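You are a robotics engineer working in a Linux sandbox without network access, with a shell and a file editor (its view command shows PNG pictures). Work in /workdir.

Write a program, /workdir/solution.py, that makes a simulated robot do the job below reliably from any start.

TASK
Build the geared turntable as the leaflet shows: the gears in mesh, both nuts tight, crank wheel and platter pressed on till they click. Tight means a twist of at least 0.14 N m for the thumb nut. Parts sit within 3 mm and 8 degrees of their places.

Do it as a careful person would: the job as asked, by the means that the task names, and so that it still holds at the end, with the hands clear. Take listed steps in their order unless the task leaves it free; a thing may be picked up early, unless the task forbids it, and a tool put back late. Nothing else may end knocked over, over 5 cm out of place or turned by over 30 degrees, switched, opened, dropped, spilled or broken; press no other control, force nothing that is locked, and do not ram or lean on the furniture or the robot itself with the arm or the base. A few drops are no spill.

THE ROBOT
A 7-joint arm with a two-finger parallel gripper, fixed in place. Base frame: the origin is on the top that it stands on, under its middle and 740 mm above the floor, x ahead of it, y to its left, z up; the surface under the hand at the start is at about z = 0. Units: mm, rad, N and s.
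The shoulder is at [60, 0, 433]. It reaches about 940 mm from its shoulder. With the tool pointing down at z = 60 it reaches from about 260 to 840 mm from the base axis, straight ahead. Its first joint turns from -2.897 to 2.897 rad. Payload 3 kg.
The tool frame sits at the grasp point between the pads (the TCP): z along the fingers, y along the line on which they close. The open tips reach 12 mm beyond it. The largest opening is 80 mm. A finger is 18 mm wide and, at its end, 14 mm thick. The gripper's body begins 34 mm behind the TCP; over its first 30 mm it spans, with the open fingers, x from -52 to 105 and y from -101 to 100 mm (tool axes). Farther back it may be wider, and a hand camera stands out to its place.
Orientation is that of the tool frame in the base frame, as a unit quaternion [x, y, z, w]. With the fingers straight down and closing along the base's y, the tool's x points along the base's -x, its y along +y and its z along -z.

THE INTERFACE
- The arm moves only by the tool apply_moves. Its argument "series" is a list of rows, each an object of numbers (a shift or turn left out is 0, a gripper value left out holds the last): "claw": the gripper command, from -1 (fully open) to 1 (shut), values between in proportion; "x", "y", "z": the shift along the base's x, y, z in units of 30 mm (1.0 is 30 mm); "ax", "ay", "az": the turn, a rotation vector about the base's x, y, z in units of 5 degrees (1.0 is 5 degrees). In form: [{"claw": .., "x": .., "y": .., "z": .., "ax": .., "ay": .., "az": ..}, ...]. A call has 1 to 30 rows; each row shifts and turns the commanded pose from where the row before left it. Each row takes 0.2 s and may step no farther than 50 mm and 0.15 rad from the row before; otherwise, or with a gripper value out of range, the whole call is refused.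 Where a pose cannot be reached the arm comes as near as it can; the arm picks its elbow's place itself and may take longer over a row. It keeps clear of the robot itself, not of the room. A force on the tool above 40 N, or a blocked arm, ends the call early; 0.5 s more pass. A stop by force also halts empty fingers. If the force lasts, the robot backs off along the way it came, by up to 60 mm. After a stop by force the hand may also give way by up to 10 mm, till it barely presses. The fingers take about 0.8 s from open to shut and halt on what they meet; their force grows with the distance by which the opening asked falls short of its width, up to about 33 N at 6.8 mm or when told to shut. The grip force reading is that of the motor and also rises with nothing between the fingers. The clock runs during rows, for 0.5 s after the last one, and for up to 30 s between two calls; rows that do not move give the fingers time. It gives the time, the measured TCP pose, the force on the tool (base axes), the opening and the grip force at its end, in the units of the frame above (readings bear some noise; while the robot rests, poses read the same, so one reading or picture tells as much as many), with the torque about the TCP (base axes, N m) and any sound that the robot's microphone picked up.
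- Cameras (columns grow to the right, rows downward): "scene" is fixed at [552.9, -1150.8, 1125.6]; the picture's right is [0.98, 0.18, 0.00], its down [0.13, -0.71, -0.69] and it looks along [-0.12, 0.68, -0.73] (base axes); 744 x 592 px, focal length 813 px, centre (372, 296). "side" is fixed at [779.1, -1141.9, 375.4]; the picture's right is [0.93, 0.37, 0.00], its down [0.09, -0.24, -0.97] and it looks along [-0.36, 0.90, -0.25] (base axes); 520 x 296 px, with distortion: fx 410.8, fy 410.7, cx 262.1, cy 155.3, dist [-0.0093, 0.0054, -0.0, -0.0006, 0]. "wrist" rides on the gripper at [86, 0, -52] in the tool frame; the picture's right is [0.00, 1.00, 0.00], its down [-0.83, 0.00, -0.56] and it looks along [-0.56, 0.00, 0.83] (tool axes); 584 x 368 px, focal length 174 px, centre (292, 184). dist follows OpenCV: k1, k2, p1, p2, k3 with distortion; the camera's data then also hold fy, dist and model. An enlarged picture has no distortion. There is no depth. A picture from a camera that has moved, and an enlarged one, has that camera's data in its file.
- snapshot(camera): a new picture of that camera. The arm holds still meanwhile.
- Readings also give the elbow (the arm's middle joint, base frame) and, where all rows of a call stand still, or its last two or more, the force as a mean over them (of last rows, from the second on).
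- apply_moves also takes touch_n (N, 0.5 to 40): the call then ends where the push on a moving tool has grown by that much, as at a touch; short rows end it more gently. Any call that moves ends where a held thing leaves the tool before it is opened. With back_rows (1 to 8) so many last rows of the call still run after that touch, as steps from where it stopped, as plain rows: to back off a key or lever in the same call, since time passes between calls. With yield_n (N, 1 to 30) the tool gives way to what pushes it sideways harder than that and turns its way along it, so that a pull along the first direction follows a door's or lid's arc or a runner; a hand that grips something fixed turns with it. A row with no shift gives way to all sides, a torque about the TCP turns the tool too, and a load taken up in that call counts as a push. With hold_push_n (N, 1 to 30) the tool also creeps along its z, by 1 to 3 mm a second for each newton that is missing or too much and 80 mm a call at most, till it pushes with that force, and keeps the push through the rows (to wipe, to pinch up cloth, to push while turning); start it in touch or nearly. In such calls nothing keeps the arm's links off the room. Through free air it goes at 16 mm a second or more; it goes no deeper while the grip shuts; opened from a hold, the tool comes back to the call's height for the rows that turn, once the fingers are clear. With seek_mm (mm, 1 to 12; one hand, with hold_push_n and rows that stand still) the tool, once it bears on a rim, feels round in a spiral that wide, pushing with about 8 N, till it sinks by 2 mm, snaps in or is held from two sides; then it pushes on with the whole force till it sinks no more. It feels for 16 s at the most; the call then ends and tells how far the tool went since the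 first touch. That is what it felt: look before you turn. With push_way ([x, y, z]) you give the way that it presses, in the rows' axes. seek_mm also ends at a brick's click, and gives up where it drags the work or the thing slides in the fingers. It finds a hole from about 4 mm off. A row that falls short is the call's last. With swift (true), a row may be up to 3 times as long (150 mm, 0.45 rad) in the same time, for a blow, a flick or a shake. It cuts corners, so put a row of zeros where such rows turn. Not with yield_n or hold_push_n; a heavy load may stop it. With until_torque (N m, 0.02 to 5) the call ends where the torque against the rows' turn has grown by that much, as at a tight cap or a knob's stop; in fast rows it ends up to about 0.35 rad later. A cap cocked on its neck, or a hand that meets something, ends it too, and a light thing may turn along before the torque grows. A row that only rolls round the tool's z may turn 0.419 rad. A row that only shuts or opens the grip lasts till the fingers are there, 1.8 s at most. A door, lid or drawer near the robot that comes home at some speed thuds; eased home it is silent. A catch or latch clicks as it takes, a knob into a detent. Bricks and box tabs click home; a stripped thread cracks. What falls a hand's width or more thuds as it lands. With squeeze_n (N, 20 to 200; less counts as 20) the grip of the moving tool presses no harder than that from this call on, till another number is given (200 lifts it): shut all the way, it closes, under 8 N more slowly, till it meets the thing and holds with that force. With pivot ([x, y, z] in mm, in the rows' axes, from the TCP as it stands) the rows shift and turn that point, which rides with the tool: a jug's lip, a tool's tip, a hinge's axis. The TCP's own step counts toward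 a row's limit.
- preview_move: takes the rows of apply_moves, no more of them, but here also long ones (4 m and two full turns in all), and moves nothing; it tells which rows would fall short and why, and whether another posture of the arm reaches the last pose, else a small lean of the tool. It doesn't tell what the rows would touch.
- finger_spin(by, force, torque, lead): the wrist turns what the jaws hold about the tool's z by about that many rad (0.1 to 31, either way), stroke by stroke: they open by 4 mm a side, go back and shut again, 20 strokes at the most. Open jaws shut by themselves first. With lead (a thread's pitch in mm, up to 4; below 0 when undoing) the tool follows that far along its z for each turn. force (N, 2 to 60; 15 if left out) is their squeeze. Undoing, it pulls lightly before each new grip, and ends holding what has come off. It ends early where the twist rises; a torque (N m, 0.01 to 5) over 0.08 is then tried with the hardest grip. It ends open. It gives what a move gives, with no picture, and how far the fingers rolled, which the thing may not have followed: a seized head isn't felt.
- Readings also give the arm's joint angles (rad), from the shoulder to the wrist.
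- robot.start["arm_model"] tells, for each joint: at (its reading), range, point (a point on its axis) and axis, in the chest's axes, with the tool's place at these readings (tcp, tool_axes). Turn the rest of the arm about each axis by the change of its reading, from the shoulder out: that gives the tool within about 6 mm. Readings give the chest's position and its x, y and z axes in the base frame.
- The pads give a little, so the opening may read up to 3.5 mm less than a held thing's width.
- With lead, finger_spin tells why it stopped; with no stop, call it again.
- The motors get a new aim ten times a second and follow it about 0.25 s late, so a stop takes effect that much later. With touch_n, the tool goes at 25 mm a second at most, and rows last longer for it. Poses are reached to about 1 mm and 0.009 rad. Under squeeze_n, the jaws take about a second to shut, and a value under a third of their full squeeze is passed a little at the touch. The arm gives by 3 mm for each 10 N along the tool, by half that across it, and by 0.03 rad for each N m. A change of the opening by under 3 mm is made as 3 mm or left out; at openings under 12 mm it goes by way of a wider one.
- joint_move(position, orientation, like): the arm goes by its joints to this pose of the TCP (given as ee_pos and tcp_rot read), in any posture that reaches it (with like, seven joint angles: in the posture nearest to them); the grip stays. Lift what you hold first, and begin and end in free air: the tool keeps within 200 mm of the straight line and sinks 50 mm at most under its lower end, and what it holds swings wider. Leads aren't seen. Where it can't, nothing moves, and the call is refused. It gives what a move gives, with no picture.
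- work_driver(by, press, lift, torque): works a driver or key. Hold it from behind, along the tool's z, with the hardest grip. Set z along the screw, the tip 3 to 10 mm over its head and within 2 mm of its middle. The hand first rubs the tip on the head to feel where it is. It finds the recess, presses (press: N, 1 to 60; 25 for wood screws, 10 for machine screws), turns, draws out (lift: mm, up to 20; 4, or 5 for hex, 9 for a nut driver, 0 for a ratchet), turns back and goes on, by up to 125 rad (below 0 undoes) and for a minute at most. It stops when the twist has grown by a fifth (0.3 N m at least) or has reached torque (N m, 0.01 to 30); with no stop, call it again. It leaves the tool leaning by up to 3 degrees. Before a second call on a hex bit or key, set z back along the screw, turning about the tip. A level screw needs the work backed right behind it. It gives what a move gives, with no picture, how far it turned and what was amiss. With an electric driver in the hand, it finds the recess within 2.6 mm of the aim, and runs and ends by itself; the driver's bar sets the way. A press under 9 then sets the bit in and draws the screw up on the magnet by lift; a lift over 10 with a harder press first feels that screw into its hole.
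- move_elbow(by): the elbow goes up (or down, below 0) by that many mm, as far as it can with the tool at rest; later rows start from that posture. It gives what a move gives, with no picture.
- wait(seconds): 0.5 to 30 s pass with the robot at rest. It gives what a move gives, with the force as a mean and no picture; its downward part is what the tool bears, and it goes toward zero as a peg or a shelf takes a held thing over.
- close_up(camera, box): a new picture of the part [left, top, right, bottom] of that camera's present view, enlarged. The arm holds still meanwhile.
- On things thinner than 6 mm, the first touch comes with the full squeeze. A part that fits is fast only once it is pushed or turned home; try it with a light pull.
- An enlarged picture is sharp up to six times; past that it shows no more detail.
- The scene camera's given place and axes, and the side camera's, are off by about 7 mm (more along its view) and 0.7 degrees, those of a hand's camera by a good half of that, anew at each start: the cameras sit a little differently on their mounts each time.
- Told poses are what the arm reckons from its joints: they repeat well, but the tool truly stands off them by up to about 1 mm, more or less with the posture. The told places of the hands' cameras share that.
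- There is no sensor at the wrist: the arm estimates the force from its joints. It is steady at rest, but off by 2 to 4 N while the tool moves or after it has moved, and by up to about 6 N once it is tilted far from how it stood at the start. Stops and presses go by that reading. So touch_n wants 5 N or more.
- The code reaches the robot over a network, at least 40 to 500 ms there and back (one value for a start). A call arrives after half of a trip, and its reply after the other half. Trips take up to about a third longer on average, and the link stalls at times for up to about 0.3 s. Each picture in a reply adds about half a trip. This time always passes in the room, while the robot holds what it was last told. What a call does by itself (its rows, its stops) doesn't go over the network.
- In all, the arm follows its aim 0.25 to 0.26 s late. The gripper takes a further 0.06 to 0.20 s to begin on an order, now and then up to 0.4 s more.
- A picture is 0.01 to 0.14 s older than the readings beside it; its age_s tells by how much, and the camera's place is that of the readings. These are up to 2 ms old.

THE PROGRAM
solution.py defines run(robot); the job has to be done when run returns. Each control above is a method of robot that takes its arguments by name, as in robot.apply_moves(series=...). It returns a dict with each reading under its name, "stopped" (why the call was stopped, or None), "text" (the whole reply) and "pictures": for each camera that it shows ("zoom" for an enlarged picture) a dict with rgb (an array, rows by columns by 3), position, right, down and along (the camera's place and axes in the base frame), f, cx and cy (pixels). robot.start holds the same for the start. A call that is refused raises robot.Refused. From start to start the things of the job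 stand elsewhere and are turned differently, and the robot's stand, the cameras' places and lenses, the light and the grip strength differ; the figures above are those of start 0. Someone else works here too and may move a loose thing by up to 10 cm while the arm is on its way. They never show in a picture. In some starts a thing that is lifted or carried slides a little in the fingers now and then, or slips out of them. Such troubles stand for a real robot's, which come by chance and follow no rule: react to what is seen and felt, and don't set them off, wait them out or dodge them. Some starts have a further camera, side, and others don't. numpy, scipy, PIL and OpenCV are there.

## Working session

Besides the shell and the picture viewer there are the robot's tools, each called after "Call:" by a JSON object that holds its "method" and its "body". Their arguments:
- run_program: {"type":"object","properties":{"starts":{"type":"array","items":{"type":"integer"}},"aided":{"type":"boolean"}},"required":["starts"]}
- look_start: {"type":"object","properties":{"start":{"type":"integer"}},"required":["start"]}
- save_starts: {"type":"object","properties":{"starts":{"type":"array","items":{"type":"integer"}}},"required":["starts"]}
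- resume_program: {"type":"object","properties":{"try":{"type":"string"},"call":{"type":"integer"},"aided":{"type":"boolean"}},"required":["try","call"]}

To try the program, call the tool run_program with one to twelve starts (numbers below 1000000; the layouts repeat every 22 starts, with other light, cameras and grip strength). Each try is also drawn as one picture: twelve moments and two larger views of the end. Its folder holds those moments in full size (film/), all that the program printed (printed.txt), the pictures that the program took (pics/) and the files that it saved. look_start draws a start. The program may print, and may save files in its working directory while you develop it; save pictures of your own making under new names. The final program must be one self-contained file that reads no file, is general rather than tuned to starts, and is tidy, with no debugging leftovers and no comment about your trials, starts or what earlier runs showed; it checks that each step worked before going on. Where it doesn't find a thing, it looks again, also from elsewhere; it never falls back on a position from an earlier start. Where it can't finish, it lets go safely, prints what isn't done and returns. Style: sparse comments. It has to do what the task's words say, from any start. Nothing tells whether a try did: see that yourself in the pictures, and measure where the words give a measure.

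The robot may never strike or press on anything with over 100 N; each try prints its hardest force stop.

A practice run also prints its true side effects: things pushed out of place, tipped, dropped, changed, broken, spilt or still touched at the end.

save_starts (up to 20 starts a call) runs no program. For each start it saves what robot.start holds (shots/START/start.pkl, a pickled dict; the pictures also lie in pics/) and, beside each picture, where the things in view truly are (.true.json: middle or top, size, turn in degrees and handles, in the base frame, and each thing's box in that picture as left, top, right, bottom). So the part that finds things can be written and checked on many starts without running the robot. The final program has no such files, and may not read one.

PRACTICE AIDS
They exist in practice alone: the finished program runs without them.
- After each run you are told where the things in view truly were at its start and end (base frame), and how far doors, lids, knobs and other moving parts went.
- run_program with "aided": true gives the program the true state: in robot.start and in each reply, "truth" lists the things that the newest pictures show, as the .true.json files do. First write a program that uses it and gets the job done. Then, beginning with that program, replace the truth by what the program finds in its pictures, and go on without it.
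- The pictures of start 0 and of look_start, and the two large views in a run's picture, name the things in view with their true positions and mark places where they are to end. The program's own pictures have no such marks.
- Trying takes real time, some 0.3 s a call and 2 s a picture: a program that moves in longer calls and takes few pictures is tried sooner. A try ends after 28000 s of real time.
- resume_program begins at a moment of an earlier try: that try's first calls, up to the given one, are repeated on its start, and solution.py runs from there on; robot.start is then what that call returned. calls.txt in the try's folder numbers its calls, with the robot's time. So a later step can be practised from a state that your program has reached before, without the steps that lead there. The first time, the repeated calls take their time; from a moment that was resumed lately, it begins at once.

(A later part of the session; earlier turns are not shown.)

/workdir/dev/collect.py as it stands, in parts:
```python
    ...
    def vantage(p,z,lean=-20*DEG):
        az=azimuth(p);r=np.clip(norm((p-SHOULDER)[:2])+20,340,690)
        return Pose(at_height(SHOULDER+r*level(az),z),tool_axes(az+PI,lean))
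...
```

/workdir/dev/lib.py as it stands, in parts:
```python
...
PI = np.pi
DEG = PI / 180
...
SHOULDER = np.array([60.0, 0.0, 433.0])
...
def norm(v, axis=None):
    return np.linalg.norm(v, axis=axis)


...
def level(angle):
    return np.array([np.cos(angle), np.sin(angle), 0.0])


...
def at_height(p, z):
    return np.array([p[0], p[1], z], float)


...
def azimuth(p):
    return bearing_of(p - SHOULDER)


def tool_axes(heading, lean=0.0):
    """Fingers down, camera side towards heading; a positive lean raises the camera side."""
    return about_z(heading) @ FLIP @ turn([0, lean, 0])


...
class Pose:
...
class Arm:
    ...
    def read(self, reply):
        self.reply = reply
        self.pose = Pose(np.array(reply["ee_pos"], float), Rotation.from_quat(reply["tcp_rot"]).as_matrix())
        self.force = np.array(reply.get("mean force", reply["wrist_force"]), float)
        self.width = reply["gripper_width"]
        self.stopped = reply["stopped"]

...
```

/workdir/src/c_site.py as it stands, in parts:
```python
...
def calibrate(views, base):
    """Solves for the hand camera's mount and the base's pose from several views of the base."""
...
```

```bash
cd /workdir && ls -la . src dev runs && wc -l src/*.py dev/*.py && cat src/a_core.py
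```

```text
.:
total 56
drwxr-xr-x  8 agent agent  4096 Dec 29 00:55 .
drwxr-xr-x 22 root  root   4096 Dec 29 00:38 ..
drwxr-xr-x  2 agent agent  4096 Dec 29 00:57 dev
drwxr-xr-x  2 agent agent  4096 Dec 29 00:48 pics
drwxr-xr-x 12 agent agent  4096 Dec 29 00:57 runs
drwxr-xr-x 24 agent agent  4096 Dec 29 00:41 shots
-rw-r--r--  1 agent agent 21074 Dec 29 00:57 solution.py
drwxr-xr-x  2 agent agent  4096 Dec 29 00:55 src
drwxr-xr-x  3 agent agent  4096 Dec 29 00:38 start0

dev:
total 72
drwxr-xr-x 2 agent agent  4096 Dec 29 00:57 .
drwxr-xr-x 8 agent agent  4096 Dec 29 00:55 ..
-rw-r--r-- 1 agent agent   221 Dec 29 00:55 build.py
-rw-r--r-- 1 agent agent  2583 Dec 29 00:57 collect.py
-rw-r--r-- 1 agent agent   304 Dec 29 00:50 fix0.npy
-rw-r--r-- 1 agent agent   304 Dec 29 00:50 fix1.npy
-rw-r--r-- 1 agent agent   764 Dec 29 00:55 leaf.py
-rw-r--r-- 1 agent agent 18489 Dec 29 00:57 lib.py
-rw-r--r-- 1 agent agent   760 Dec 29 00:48 m1.py
-rw-r--r-- 1 agent agent  2747 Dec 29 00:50 m2.py
-rw-r--r-- 1 agent agent  2147 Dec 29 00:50 m3.py
-rw-r--r-- 1 agent agent   801 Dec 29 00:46 sheet.py
-rw-r--r-- 1 agent agent  1080 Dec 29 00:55 t1.py
-rw-r--r-- 1 agent agent  2823 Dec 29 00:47 vis0.py

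runs:
total 48
drwxr-xr-x 12 agent agent 4096 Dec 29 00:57 .
drwxr-xr-x  8 agent agent 4096 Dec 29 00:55 ..
drwxr-xr-x  4 agent agent 4096 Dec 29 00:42 003_start9
drwxr-xr-x  4 agent agent 4096 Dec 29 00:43 004_start9
drwxr-xr-x  4 agent agent 4096 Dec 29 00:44 005_start9
drwxr-xr-x  4 agent agent 4096 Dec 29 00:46 006_start9
drwxr-xr-x  4 agent agent 4096 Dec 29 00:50 007_start9
drwxr-xr-x  4 agent agent 4096 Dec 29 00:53 008_start9
drwxr-xr-x  4 agent agent 4096 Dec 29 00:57 009_start15
drwxr-xr-x  4 agent agent 4096 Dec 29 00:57 009_start17
drwxr-xr-x  4 agent agent 4096 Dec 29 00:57 009_start19
drwxr-xr-x  4 agent agent 4096 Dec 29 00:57 009_start2

src:
total 32
drwxr-xr-x 2 agent agent 4096 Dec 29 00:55 .
drwxr-xr-x 8 agent agent 4096 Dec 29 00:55 ..
-rw-r--r-- 1 agent agent 6457 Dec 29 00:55 a_core.py
-rw-r--r-- 1 agent agent 7719 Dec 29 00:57 b_view.py
-rw-r--r-- 1 agent agent 4313 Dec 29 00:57 c_site.py
  202 src/a_core.py
  179 src/b_view.py
   96 src/c_site.py
    5 dev/build.py
   42 dev/collect.py
   18 dev/leaf.py
  477 dev/lib.py
   16 dev/m1.py
   56 dev/m2.py
   39 dev/m3.py
   15 dev/sheet.py
   19 dev/t1.py
   51 dev/vis0.py
 1215 total
"""Builds the geared turntable in the order of the leaflet. Units: mm, rad, N."""
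import itertools
from dataclasses import dataclass

import cv2
import numpy as np
from scipy.optimize import least_squares
from scipy.spatial.transform import Rotation

PI = np.pi
DEG = PI / 180
UP = np.array([0.0, 0.0, 1.0])
FLIP = np.diag([1.0, -1.0, -1.0])
SHOULDER = np.array([60.0, 0.0, 433.0])
TIP = 12.0


class Trouble(Exception):
    """A step did not work."""


class Slipped(Trouble):
    """The held part has left the fingers."""


def norm(v, axis=None):
    return np.linalg.norm(v, axis=axis)


def unit(v):
    return np.asarray(v, float) / norm(v)


def wrap(angle, period=2 * PI):
    return (angle + period / 2) % period - period / 2


def turn(vector):
    return Rotation.from_rotvec(vector).as_matrix()


def turn_of(matrix):
    return Rotation.from_matrix(matrix).as_rotvec()


def about_z(angle):
    c, s = np.cos(angle), np.sin(angle)
    return np.array([[c, -s, 0], [s, c, 0], [0, 0, 1.0]])


def level(angle):
    return np.array([np.cos(angle), np.sin(angle), 0.0])


def bearing_of(v):
    return np.arctan2(v[1], v[0])


def at_height(p, z):
    return np.array([p[0], p[1], z], float)


def swing(a, b):
    """The shortest turn from direction a to direction b."""
    axis = np.cross(a, b)
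    s = norm(axis)
    if s < 1e-9:
        return np.zeros(3) if np.dot(a, b) > 0 else PI * unit(np.cross(a, [0.6, 0.8, 0.1]))
    return axis / s * np.arctan2(s, np.dot(a, b))


def azimuth(p):
    return bearing_of(p - SHOULDER)


def tool_axes(heading, lean=0.0):
    """Fingers down, camera side towards heading; a positive lean raises the camera side."""
    return about_z(heading) @ FLIP @ turn([0, lean, 0])


def split(R):
    tilt = swing(-UP, R[:, 2])
    return bearing_of(turn(-tilt) @ R[:, 0]), tilt


def wrist_roll(p, heading):
    """How far the wrist is rolled from where the camera faces the robot."""
    return wrap(heading - azimuth(p) - 225 * DEG) + 45 * DEG


@dataclass
class Pose:
    p: np.ndarray
    R: np.ndarray

    def __call__(self, points):
        return np.asarray(points, float) @ self.R.T + self.p

    def local(self, points):
        return (np.asarray(points, float) - self.p) @ self.R

    def __matmul__(self, other):
        return Pose(self(other.p), self.R @ other.R)

    def inverse(self):
        return Pose(-self.p @ self.R, self.R.T)

    def shifted(self, by):
        return Pose(self.p + by, self.R)

    def raised_to(self, z):
        return Pose(at_height(self.p, z), self.R)

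    @property
    def yaw(self):
        return bearing_of(self.R[:, 0])

    @property
    def tilt(self):
        return np.arccos(np.clip(self.R[2, 2], -1, 1))


def flat_pose(x, y, z, yaw):
    return Pose(np.array([x, y, z], float), about_z(yaw))


def between(a, b, shares):
    """Tool poses on the straight way from a to b, rolled the way round that the wrist allows."""
    (h0, t0), (h1, t1) = split(a.R), split(b.R)
    roll = wrap(h1 - h0)
    if abs(roll) > 25 * DEG:
        roll = azimuth(b.p) + wrist_roll(b.p, h1) - azimuth(a.p) - wrist_roll(a.p, h0)
        roll = wrap(h1 - h0 - roll) + roll
    return [Pose(a.p + s * (b.p - a.p), turn(t0 + s * (t1 - t0)) @ tool_axes(h0 + s * roll)) for s in shares]


class Arm:
    """Keeps track of the commanded and the measured pose."""

    def __init__(self, robot):
        self.robot = robot
        self.sounds = []
        self.read(robot.start)
        self.aim = self.pose

    def read(self, reply):
        self.reply = reply
        self.pose = Pose(np.array(reply["ee_pos"], float), Rotation.from_quat(reply["tcp_rot"]).as_matrix())
        self.force = np.array(reply.get("mean force", reply["wrist_force"]), float)
        self.width = reply["gripper_width"]
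        self.stopped = reply["stopped"]

    def call(self, name, **options):
        self.read(getattr(self.robot, name)(**options))
        return self.reply

    @staticmethod
    def row(a, b):
        step = np.r_[(b.p - a.p) / 30, turn_of(b.R @ a.R.T) / (5 * DEG)]
        return dict(zip(("x", "y", "z", "ax", "ay", "az"), step.round(5).tolist()))

    def follow(self, poses, rest=0, **options):
        """Runs through the poses, one a row. Returns False where the arm was stopped on the way."""
        poses = list(poses) + [poses[-1]] * rest
        for k in range(0, len(poses), 30):
            start, chunk = self.aim, poses[k:k + 30]
            self.call("apply_moves", series=[self.row(a, b) for a, b in zip([start] + chunk, chunk)], **options)
            self.aim = chunk[-1]
            if self.stopped or "hold_push_n" in options or "yield_n" in options:
                self.aim = self.pose
            if self.stopped and "on the row's line" in self.stopped and norm(chunk[-1].p - start.p) > 1e-6:
                way = unit(chunk[-1].p - start.p)
                self.aim = Pose(start.p + way * ((self.pose.p - start.p) @ way), start.R)
            if self.stopped:
                return False
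        return True

    def line(self, goal, speed=170.0, rest=0, **options):
        way = between(self.aim, goal, np.linspace(0, 1, 9))
        angle = sum(norm(turn_of(b.R @ a.R.T)) for a, b in zip(way, way[1:]))
        count = int(np.ceil(max(norm(goal.p - self.aim.p) / (0.2 * speed), angle / 0.14, 1)))
        steps = np.r_[0.4, np.ones(count - 1), 0.6, 0.2] if count > 1 and speed > 30 else np.ones(count)
        return self.follow(between(self.aim, goal, np.cumsum(steps) / steps.sum()), rest, **options)

    def settle(self, goal, within=0.35, tries=4):
        """Closes the loop on the measured pose."""
        for _ in range(tries):
            shift, twist = goal.p - self.pose.p, turn_of(goal.R @ self.pose.R.T)
            if norm(shift[:2]) < within and abs(shift[2]) < 2 * within and norm(twist) < 0.006:
                break
            if norm(shift) > 12 or norm(twist) > 0.12:
                raise Trouble("the arm does not get to its aim")
            gain = 1.0 if norm(shift) > 1.5 else 0.6
            self.follow([Pose(self.aim.p + gain * shift, turn(twist * 0.7) @ self.aim.R)], rest=2)
        self.aim = goal

    def open_to(self, width):
        self.call("apply_moves", series=[{"claw": float(np.clip(1 - width / 40, -1, 1))}])

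    def reaches(self, poses):
        rows = [self.row(a, b) for a, b in zip([self.aim] + poses, poses)]
        return "every row is in reach" in self.robot.preview_move(series=rows)["text"]
```

```bash
cd /workdir && cat src/b_view.py src/c_site.py
```

```text
# ---------------------------------------------------------------- pictures

WRIST_MOUNT = Pose(np.array([86.3, 0.0, -52.0]),
                   np.array([[0, -0.8271, -0.5621], [1, 0, 0], [0, -0.5621, 0.8271]]))


class View:
    """A picture with the pose of its camera (axes: right, down, along)."""

    def __init__(self, picture, camera, tool=None):
        self.rgb = picture["rgb"]
        self.f = picture["f"]
        self.centre = np.array([picture["cx"], picture["cy"]]) - 0.5
        self.size = np.array(self.rgb.shape[1::-1])
        self.camera, self.tool = camera, tool
        self.smooth = cv2.GaussianBlur(self.rgb.astype(np.float32), (0, 0), 0.8)

    def project(self, points):
        d = self.camera.local(points)
        return d[..., :2] / np.maximum(d[..., 2:], 1.0) * self.f + self.centre

    def on_plane(self, pixels, z):
        uv = (np.asarray(pixels, float) - self.centre) / self.f
        ray = np.concatenate([uv, np.ones(uv.shape[:-1] + (1,))], -1) @ self.camera.R.T
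        return self.camera.p + ray * ((z - self.camera.p[2]) / np.minimum(ray[..., 2:], -0.02))

    def shows(self, points, margin=0):
        uv = self.project(points)
        return np.all((uv >= margin) & (uv <= self.size - 1 - margin), axis=-1)

    def scale(self, point):
        """Pixels per mm at that point."""
        return self.f / max(self.camera.local(point)[2], 1.0)


def sample(image, pixels):
    """Values of an image at any array of pixel places; zero outside."""
    flat = pixels.reshape(-1, 2).astype(np.float32)
    grid = np.pad(flat, ((0, -len(flat) % 1024), (0, 0))).reshape(-1, 1024, 2)
    values = cv2.remap(image, grid[..., 0], grid[..., 1], cv2.INTER_LINEAR)
    return values.reshape((-1,) + image.shape[2:])[:len(flat)].reshape(pixels.shape[:-1] + image.shape[2:])


def fixed_view(picture):
    u, _, vt = np.linalg.svd(np.array([picture[k] for k in ("right", "down", "along")]).T)
    return View(picture, Pose(np.array(picture["position"], float), u @ vt))


def tints(view):
    """Per pixel: red over green, blue over green and brightness, all as logarithms."""
    r, g, b = np.log(view.smooth + 10).transpose(2, 0, 1)
    return np.dstack([r - g, b - g, (r + g + b) / 3])


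def wood_tint(tint):
    """The tint of the table top: the commonest of the wooden ones."""
    t = tint[::3, ::3].reshape(-1, 3)
    wooden = t[(t[:, 0] - t[:, 1] > 0.24) & (t[:, 0] - t[:, 1] < 0.85) & (t[:, 0] > 0) & (t[:, 0] < 0.4) & (t[:, 2] > 3.9)]
    if len(wooden) < 50:
        return np.array([0.15, -0.27, 5.1])
    middle = np.median(wooden, axis=0)
    for _ in range(3):
        near = wooden[norm((wooden - middle) * [1, 1, 0.2], axis=1) < 0.1]
        middle = np.median(near, axis=0) if len(near) else middle
    return middle


def ramp(x, low, high):
    return np.clip((x - low) / (high - low), 0, 1).astype(np.float32)


def colours(view):
    """Soft masks of the kit's colours, judged against the table top in the same picture."""
    if not hasattr(view, "masks"):
        tint = tints(view)
        u, v, light = (tint - wood_tint(tint)).transpose(2, 0, 1)
        red = ramp(u, 0.3, 0.55) * ramp(u + v, 0.0, 0.3)
        green = ramp(u, -0.3, -0.5) * ramp(v, 0.3, 0.15)
        blue = ramp(v, 0.42, 0.62)
        gold = ramp(v, -0.2, -0.4) * (1 - red) * (1 - green)
        plain = (1 - red) * (1 - green) * (1 - blue) * (1 - gold)
        dark = ramp(light, -0.6, -0.95) * plain
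        grey = ramp(v - u, 0.17, 0.3) * plain * (1 - dark)
        view.masks = dict(red=red, green=green, blue=blue, gold=gold, dark=dark, grey=grey,
                          wood=np.clip(plain - dark - grey, 0, 1), light=light.astype(np.float32))
    return view.masks


class Eyes:
    """Takes pictures; the hand camera's mount is corrected once it has been calibrated."""

    def __init__(self, robot, arm):
        self.robot, self.arm = robot, arm
        self.mount = WRIST_MOUNT
        self.wrist = View(robot.start["pictures"]["wrist"], None)
        self.fixed = {name: fixed_view(p) for name, p in robot.start["pictures"].items() if name != "wrist"}

    def enlarge(self, name, whole, points):
        low, high = np.zeros(2), whole.size
        if points is not None:
            uv = whole.project(points) + 0.5
            low, high = np.clip(uv.min(0), 0, whole.size), np.clip(uv.max(0), 0, whole.size)
            half = np.maximum(high - low, whole.size / 6) / 2
            middle = np.clip((low + high) / 2, half, whole.size - half)
            low, high = middle - half, middle + half
        box = [int(round(v)) for v in (*low, *high)]
        return self.robot.close_up(camera=name, box=box)["pictures"]["zoom"]

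    def look(self, points=None):
        """A picture from the hand that holds these points."""
        self.wrist.camera = self.arm.pose @ self.mount
        return View(self.enlarge("wrist", self.wrist, points), self.wrist.camera, self.arm.pose)

    def look_from(self, name, points=None):
        return fixed_view(self.enlarge(name, self.fixed[name], points))


def box_around(p, radius, low, high):
    return np.array([(p[0] + radius * np.cos(a), p[1] + radius * np.sin(a), z)
                     for a in np.arange(8) * PI / 4 for z in (low, high)])


# ---------------------------------------------------------------- edges

def circle(radius, z, x=0.0, count=None):
    """Edge samples: each row holds a point and the edge's direction there."""
    a = np.linspace(0, 2 * PI, count or int(np.clip(5 * radius, 16, 72)), endpoint=False)
    c, s, o = np.cos(a), np.sin(a), np.zeros_like(a)
    return np.stack([x + radius * c, radius * s, z + o, -s, c, o], 1)


def polygon(corners, step, margin=0.2):
    rows = []
    for a, b in zip(corners, np.roll(corners, -1, 0)):
        length = norm(b - a)
        inset = min(margin, 1.5 / length)
        count = int(max(1, round(length / step)))
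        rows += [np.r_[a + s * (b - a), unit(b - a)] for s in (np.linspace(inset, 1 - inset, count) if count > 1 else [0.5])]
    return np.array(rows)


def rectangle(middle, a, b, step):
    return polygon(middle + np.array([(-a, -b, 0), (a, -b, 0), (a, b, 0), (-a, b, 0)]), step)


def moved(edges, pose):
    return np.hstack([pose(edges[:, :3]), edges[:, 3:] @ pose.R.T])


def image_edges(view, edges):
    """Pixel places and unit normals of edge samples."""
    uv = view.project(edges[..., :3])
    t = view.project(edges[..., :3] + 0.05 * edges[..., 3:]) - uv
    t /= np.maximum(norm(t, axis=-1)[..., None], 1e-9)
    return uv, np.stack([t[..., 1], -t[..., 0]], -1)


def grain(view):
    if not hasattr(view, "noise"):
        view.noise = float(np.median(norm(np.diff(view.smooth[::2], axis=1), axis=2))) + 0.15
    return view.noise


def nearest_edges(view, edges, reach):
    """Searches across each edge sample; gives the places found, the normals and which ones are sound."""
    uv, n = image_edges(view, edges)
    offsets = np.arange(-reach - 1, reach + 1.01, 0.5)
    line = uv[:, None] + n[:, None] * offsets[None, :, None]
    profile = sum(sample(view.smooth, line + k * n[:, None, ::-1] * (1, -1)) for k in (-1.5, 0, 1.5)) / 3
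    slope, offsets = norm(profile[:, 2:] - profile[:, :-2], axis=2), offsets[1:-1]
    peak = (slope[:, 1:-1] >= slope[:, :-2]) & (slope[:, 1:-1] > slope[:, 2:])
    merit = np.sqrt(slope[:, 1:-1]) * peak * np.exp(-0.5 * (offsets[1:-1] / reach) ** 2)
    i, k = np.arange(len(uv)), np.argmax(merit, 1) + 1
    a, b, c = slope[i, k - 1], slope[i, k], slope[i, k + 1]
    offset = offsets[k] + 0.25 * np.clip((a - c) / np.minimum(a - 2 * b + c, -1e-6), -1, 1)
    sound = peak[i, k - 1] & (b > 2 * grain(view)) & view.shows(edges[:, :3], reach + 3)
    return uv + n * offset[:, None], n, sound


# ---------------------------------------------------------------- base and leaflet

PLATE_TOP = 10.0
MARKS = {"red": np.array([-54.75, -34.5, PLATE_TOP]), "blue": np.array([54.75, -34.5, PLATE_TOP])}


def patch(x0, x1, y0, y1, z, step):
    x, y = np.meshgrid(np.arange(x0 + step / 2, x1, step), np.arange(y0 + step / 2, y1, step))
    return np.stack([x.ravel(), y.ravel(), np.full(x.size, z)], 1)


def frame_around(a, b, z, step):
    """Points on the outline of a rectangle with half sides a and b."""
    x, y = np.arange(-a, a, step), np.arange(-b, b, step)
    return np.array([(u, s * b, z) for u in x for s in (-1, 1)] + [(s * a, u, z) for u in y for s in (-1, 1)], float)


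def blobs(mask, least=4):
    """Pixel lists of the connected patches of a soft mask."""
    count, labels, stats, _ = cv2.connectedComponentsWithStats((mask > 0.5).astype(np.uint8))
    found = []
    for k in range(1, count):
        x, y, w, h, area = stats[k]
        if area >= least:
            found.append(np.argwhere(labels[y:y + h, x:x + w] == k)[:, ::-1] + (x, y))
    return found


def mark_places(view, colour):
    """Middles of the patches that have the size and shape of a mark on the plate."""
    places = []
    for pixels in blobs(colours(view)[colour]):
        points = view.on_plane(pixels, PLATE_TOP)
        (x, y), sides, _ = cv2.minAreaRect(points[:, :2].astype(np.float32))
        if 18 < max(sides) < 40 and min(sides) < 13:
            places.append(np.array([x, y, PLATE_TOP]))
    return places


def find_base(view):
    """The base's pose, from its two marks on a dark plate that has table all round it."""
    masks = colours(view)
    plate, around = patch(-104, 104, -28, 34, PLATE_TOP, 8), frame_around(124, 54, 0, 8)
    best, best_score = None, 1.0
    for red, blue in itertools.product(mark_places(view, "red"), mark_places(view, "blue")):
        if abs(norm(blue - red) - 109.5) < 12:
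            R = about_z(bearing_of(blue - red))
            pose = Pose(at_height((red + blue) / 2 + R @ [0, 34.5, 0], 0), R)
            dull = masks["dark"] + masks["grey"] * (masks["light"] < -0.2)
            score = sample(dull, view.project(pose(plate))).mean() + sample(masks["wood"], view.project(pose(around))).mean()
            if score > best_score:
                best, best_score = pose, score
    return best


POSTS = [(-92.75, 63.8), (-54.75, 43.0), (-18.25, 55.0), (18.25, 55.0), (54.75, 43.0), (92.75, 63.8)]
MARK_EDGES = np.vstack([rectangle(middle, 15, 2.5, 2.0) for middle in MARKS.values()])
TIP_EDGES = np.vstack([circle(2.0 if abs(x) > 90 else 2.5, z, x, 12) for x, z in POSTS])


def calibrate(views, base):
    """Solves for the hand camera's mount and the base's pose from several views of the base."""
    def unpack(x):
        mount = WRIST_MOUNT @ Pose(x[:3], turn(x[3:6]))
        for view in views:
            view.camera = view.tool @ mount
        return mount, flat_pose(*x[6:])

    def solve(misses, x):
        def residuals(y):
            return np.r_[misses(unpack(y)[1]), y[:3] / 8, y[3:6] / 0.015, y[8] / 3]
        return least_squares(residuals, x, loss="cauchy", f_scale=0.8, x_scale="jac").x

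    x = np.r_[np.zeros(6), base.p, base.yaw]
    unpack(x)
    seen = [(view, MARKS[colour], view.project(place)) for view in views for colour in MARKS
            for place in mark_places(view, colour)
            if norm(place - base(MARKS[colour])) < 22 and view.shows(box_around(place, 17, 10, 10)[[0, 4, 8, 12]]).all()]
    if len(seen) < 5:
        raise Trouble("the base's marks are not seen")
    x = solve(lambda pose: np.concatenate([(v.project(pose(p)) - uv) / 4 for v, p, uv in seen]), x)
    both = np.vstack([MARK_EDGES, TIP_EDGES])
    for model, reach in ((MARK_EDGES, 5), (MARK_EDGES, 3), (both, 4), (both, 2.5), (both, 2)):
        pose = unpack(x)[1]
        found = [nearest_edges(view, moved(model, pose), reach) for view in views]

        def misses(pose):
            points = pose(model[:, :3])
            return np.concatenate([((v.project(points) - q) * n).sum(1)[ok] for v, (q, n, ok) in zip(views, found)])
        x = solve(misses, x)
    mount, base = unpack(x)
    if np.median(abs(misses(base))) > 0.8 or norm(x[:3]) > 15:
        raise Trouble("the hand camera's calibration does not fit")
    return mount, base
```

```bash
cd /workdir && cat dev/collect.py dev/build.py dev/sheet.py dev/t1.py; ls runs/009_start2 runs/009_start2/pics
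```

```text
import pickle
SAVED=[]
def keep(tag,v,**k):
    SAVED.append(dict(tag=tag,rgb=cv2.imencode('.png',v.rgb)[1],f=v.f,cx=v.centre[0]+.5,cy=v.centre[1]+.5,tool=None if v.tool is None else (v.tool.p,v.tool.R),cam=(v.camera.p,v.camera.R),**k)); return v
def run(robot):
    np.set_printoptions(precision=2,suppress=True,linewidth=200)
    arm=Arm(robot);eyes=Eyes(robot,arm)
    T=robot.start['truth']
    base=find_base(keep('scene',eyes.look_from('scene')))
    def go(pose,**k):
        ok=arm.line(pose,rest=2,**k); e=arm.pose.p-pose.p
        print('go',pose.p,e,arm.reply['joint angles'],arm.stopped or '')
    def vantage(p,z,lean=-20*DEG):
        az=azimuth(p);r=np.clip(norm((p-SHOULDER)[:2])+20,340,690)
        return Pose(at_height(SHOULDER+r*level(az),z),tool_axes(az+PI,lean))
    go(arm.pose.raised_to(330))
    for x in (-210,210,0):
        go(vantage(base([x,-20,0]),310))
        keep('whole',eyes.look())
        if x:
            for dx in(-105,105):
                for y in(-135,115):
                    keep('cell',eyes.look(base(np.array([(x+dx+a,y+b,0) for a in(-135,135) for b in(-155,155)]))))
            for t in T:
                if t['size'][0]<21 and abs(base.local(t['centre'])[0]-x)<210: keep('spot',eyes.look(box_around(t['centre'],20,0,35)),thing=t)
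    v=keep('base',eyes.look(box_around(base.p,140,0,60)));base=find_base(v)
    keep('leaflet',eyes.look(base([(a,b,z) for a in(-340,340) for b,z in((150,0),(380,265))])))
    home=base.yaw if abs(wrist_roll(base.p,base.yaw))<PI/2 else base.yaw+PI
    views=[]
    for dh,z,lean,off in [(0,170,0,-20),(0,115,-20,20),(-70,110,0,0),(70,110,0,0),(140,120,0,0),(0,125,20,-30)]:
        h=home+dh*DEG
        go(Pose(at_height(base.p+off*level(h),z),tool_axes(h,lean*DEG)))
        for x in(-55,55): views.append(keep('cal',eyes.look(base([(x+a,b,z) for a in(-45,45) for b,z in((-42,10),(0,64))]))))
    eyes.mount,base=calibrate(views,base)
    print('CAL',(WRIST_MOUNT.inverse()@eyes.mount).p,turn_of((WRIST_MOUNT.inverse()@eyes.mount).R)*1e3,base.p,base.yaw/DEG,[t for t in T if 'base' in t['name']])
    for t in T:
        p=np.array(t['centre'],float)
        if t['name'] in('leaflet','turntable base','parts rest') or base.local(p)[1]>170: continue
        az=azimuth(p);r=np.clip(norm((p-SHOULDER)[:2]),270,750)
        go(Pose(at_height(SHOULDER+r*level(az),110),tool_axes(az+PI)))
        keep('near',eyes.look(box_around(p,t['size'][0]/2+10,0,t['foot_top_z'][1])),thing=t)
    pickle.dump(dict(views=SAVED,truth=T,base=(base.p,base.R),mount=(eyes.mount.p,eyes.mount.R)),open('data.pkl','wb'))
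import sys,glob
s=''.join(open(f).read() for f in sorted(glob.glob('/workdir/src/*.py')))
open('/workdir/dev/lib.py','w').write(s)
for f in sys.argv[1:]: s+='\n\n'+open(f).read()
open('/workdir/solution.py','w').write(s)
import sys
from PIL import Image, ImageDraw
def sheet(files,out,cols=4,scale=1.0):
    ims=[Image.open(f).convert('RGB') if isinstance(f,str) else Image.fromarray(f) for f in files]
    w=int(max(i.width for i in ims)*scale);h=int(max(i.height for i in ims)*scale)
    rows=(len(ims)+cols-1)//cols
    S=Image.new('RGB',(w*cols,h*rows))
    for k,i in enumerate(ims):
        if scale!=1: i=i.resize((int(i.width*scale),int(i.height*scale)),Image.LANCZOS)
        d=ImageDraw.Draw(i); t=files[k].split('/')[-1][:-4] if isinstance(files[k],str) else str(k)
        d.rectangle([0,0,6*len(t)+4,12],fill=(0,0,0)); d.text((2,0),t,fill=(255,255,0))
        S.paste(i,((k%cols)*w,(k//cols)*h))
    S.save(out)
if __name__=='__main__':
    sheet(sys.argv[4:],sys.argv[1],int(sys.argv[2]),float(sys.argv[3]))
import sys; sys.path.insert(0,'dev')
from lib import *
import pickle,json
from sheet import sheet
np.set_printoptions(precision=2,suppress=True,linewidth=200)
def paint(v):
    m=colours(v);o=np.zeros(v.rgb.shape)
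    for k,c in dict(red=(255,0,0),green=(0,255,0),blue=(0,0,255),gold=(255,255,0),dark=(0,0,0),grey=(255,255,255),wood=(120,90,60)).items(): o+=m[k][...,None]*c
    return o.clip(0,255).astype(np.uint8)
if __name__=='__main__':
  ims=[]
  for s in range(22):
    st=pickle.load(open(f'shots/{s}/start.pkl','rb'))
    T=json.load(open(f'shots/{s}/pics/000_scene.true.json'))['things']
    v=fixed_view(st['pictures']['scene']);b=find_base(v)
    rel=np.array([b.local(t['centre']) for t in T if t['name']!='leaflet']) if b else np.zeros((1,3))
    print(s,wood_tint(tints(v)),b and (b.p,round(b.yaw/DEG)),[(t['centre'],t['yaw']) for t in T if 'base' in t['name']],rel.min(0)[:2],rel.max(0)[:2],[b.local(t['centre']) for t in T if t['name']=='leaflet' and b], 'dist' in st['pictures']['scene'])
    if s in(1,2,17,19): ims.append(paint(v))
  sheet(ims,'pics/a.png',2)
runs/009_start2:
calls.txt
film
film.png
pics
printed.txt
solution.py

runs/009_start2/pics:
000_scene.json
000_scene.png
000_side.json
000_side.png
000_wrist.json
000_wrist.png
001_zoom.json
001_zoom.png
005_zoom.json
005_zoom.png
006_zoom.json
006_zoom.png
007_zoom.json
007_zoom.png
008_zoom.json
008_zoom.png
009_zoom.json
009_zoom.png
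010_zoom.json
010_zoom.png
012_zoom.json
012_zoom.png
013_zoom.json
013_zoom.png
014_zoom.json
014_zoom.png
015_zoom.json
015_zoom.png
017_zoom.json
017_zoom.png
018_zoom.json
018_zoom.png
019_zoom.json
019_zoom.png
020_zoom.json
020_zoom.png
021_zoom.json
021_zoom.png
022_zoom.json
022_zoom.png
023_zoom.json
023_zoom.png
024_zoom.json
024_zoom.png
026_zoom.json
026_zoom.png
027_zoom.json
027_zoom.png
```

```bash
cd /workdir && python3 dev/sheet.py pics/a.png 2 1.0 $(for s in 2 15 17 19; do ls runs/009_start$s/pics/*zoom.png | tail -1; done); head -20 runs/009_start2/printed.txt
```

```text
go [ 465.4 -136.8  330. ] [0.1 0.1 0.3] [-0.316, -0.208, -0.01, 2.59, -0.003, 0.759, -0.323] 
go [637.96 376.91 310.  ] [0.44 0.39 0.4 ] [0.305, 0.445, 0.281, 1.918, -0.244, 0.454, 0.166] 
go [398.27 115.25 310.  ] [ 0.63 -0.35  0.9 ] [0.108, -0.499, 0.361, 3.03, 0.504, 0.262, -0.333] 
go [546.55 265.7  310.  ] [ 0.85 -0.4   0.9 ] [-0.112, 0.113, 0.588, 2.426, -0.202, 0.278, 0.154] 
Traceback (most recent call last):
  File "solution.py", line 506, in run
    keep('leaflet',eyes.look(base([(a,b,z) for a in(-340,340) for b,z in((150,0),(380,265))])))
                             ~~~~^^^^^^^^^^^^^^^^^^^^^^^^^^^^^^^^^^^^^^^^^^^^^^^^^^^^^^^^^^^^
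TypeError: 'NoneType' object is not callable
```

View /workdir/pics/a.png

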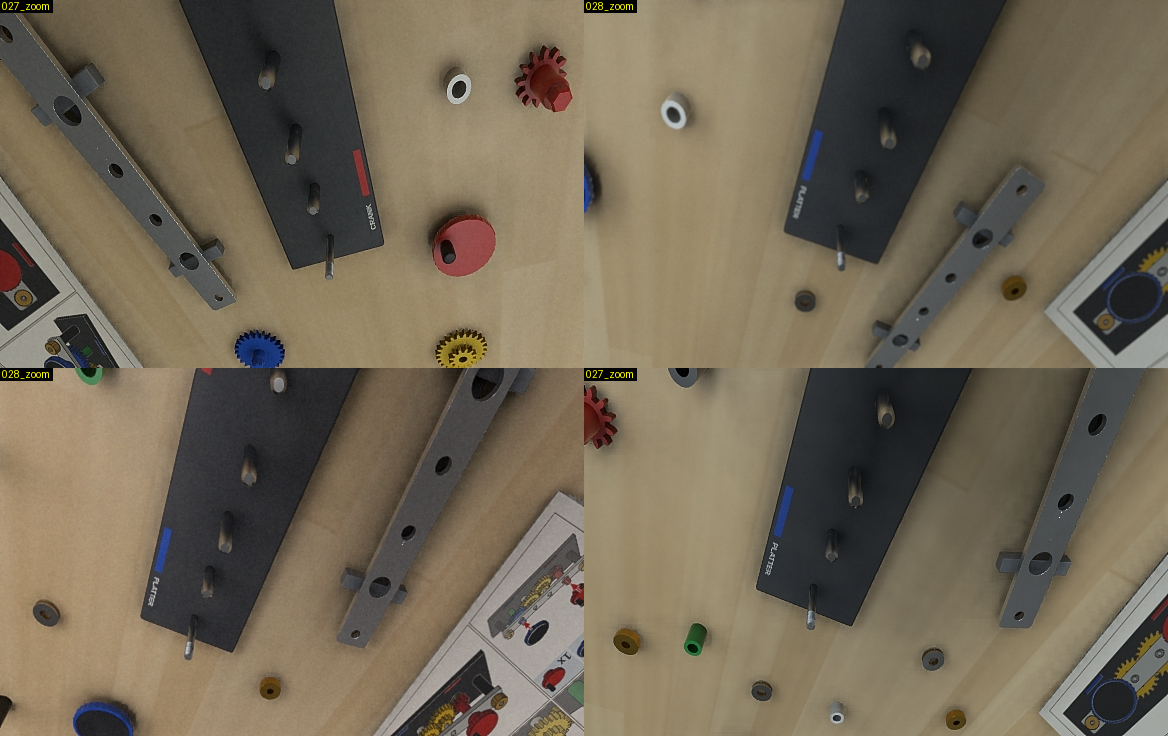

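View /workdir/start0/pics/000_scene.png

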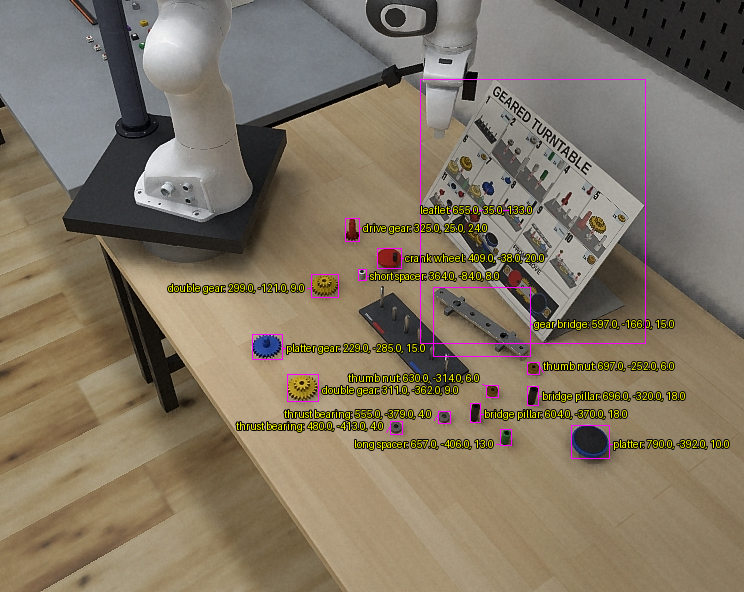

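```bash
cd /workdir && python3 - <<'E'
s=open('dev/collect.py').read()
s=s.replace("""    def vantage(p,z,lean=-20*DEG):
        az=azimuth(p);r=np.clip(norm((p-SHOULDER)[:2])+20,340,690)
        return Pose(at_height(SHOULDER+r*level(az),z),tool_axes(az+PI,lean))""",
"""    def vantage(p,z):
        az=azimuth(p);r0=norm((p-SHOULDER)[:2]);r=np.clip(r0+20,400,600)
        return Pose(at_height(SHOULDER+r*level(az),z),tool_axes(az+PI,np.clip(18-(r0+20-r)/6,0,25)*DEG))""")
s=s.replace("[(0,170,0,-20),(0,115,-20,20),(-70,110,0,0),(70,110,0,0),(140,120,0,0),(0,125,20,-30)]","[(0,170,0,-20),(0,115,20,-40),(-70,110,0,-20),(70,110,0,-20),(140,120,0,-20),(0,125,-10,10)]")
s=s.replace("print('go',pose.p,e,arm.reply['joint angles'],arm.stopped or '')","print('go',pose.p.round(),e.round(1),np.round(arm.reply['joint angles'][:4],1),arm.stopped or '')")
s=s.replace("    eyes.mount,base=calibrate(views,base)\n","    try: eyes.mount,base=calibrate(views,base)\n    except Trouble as e: print(e)\n")
open('dev/collect.py','w').write(s)
E
python3 dev/build.py dev/collect.py
```

```text
(no output)
```

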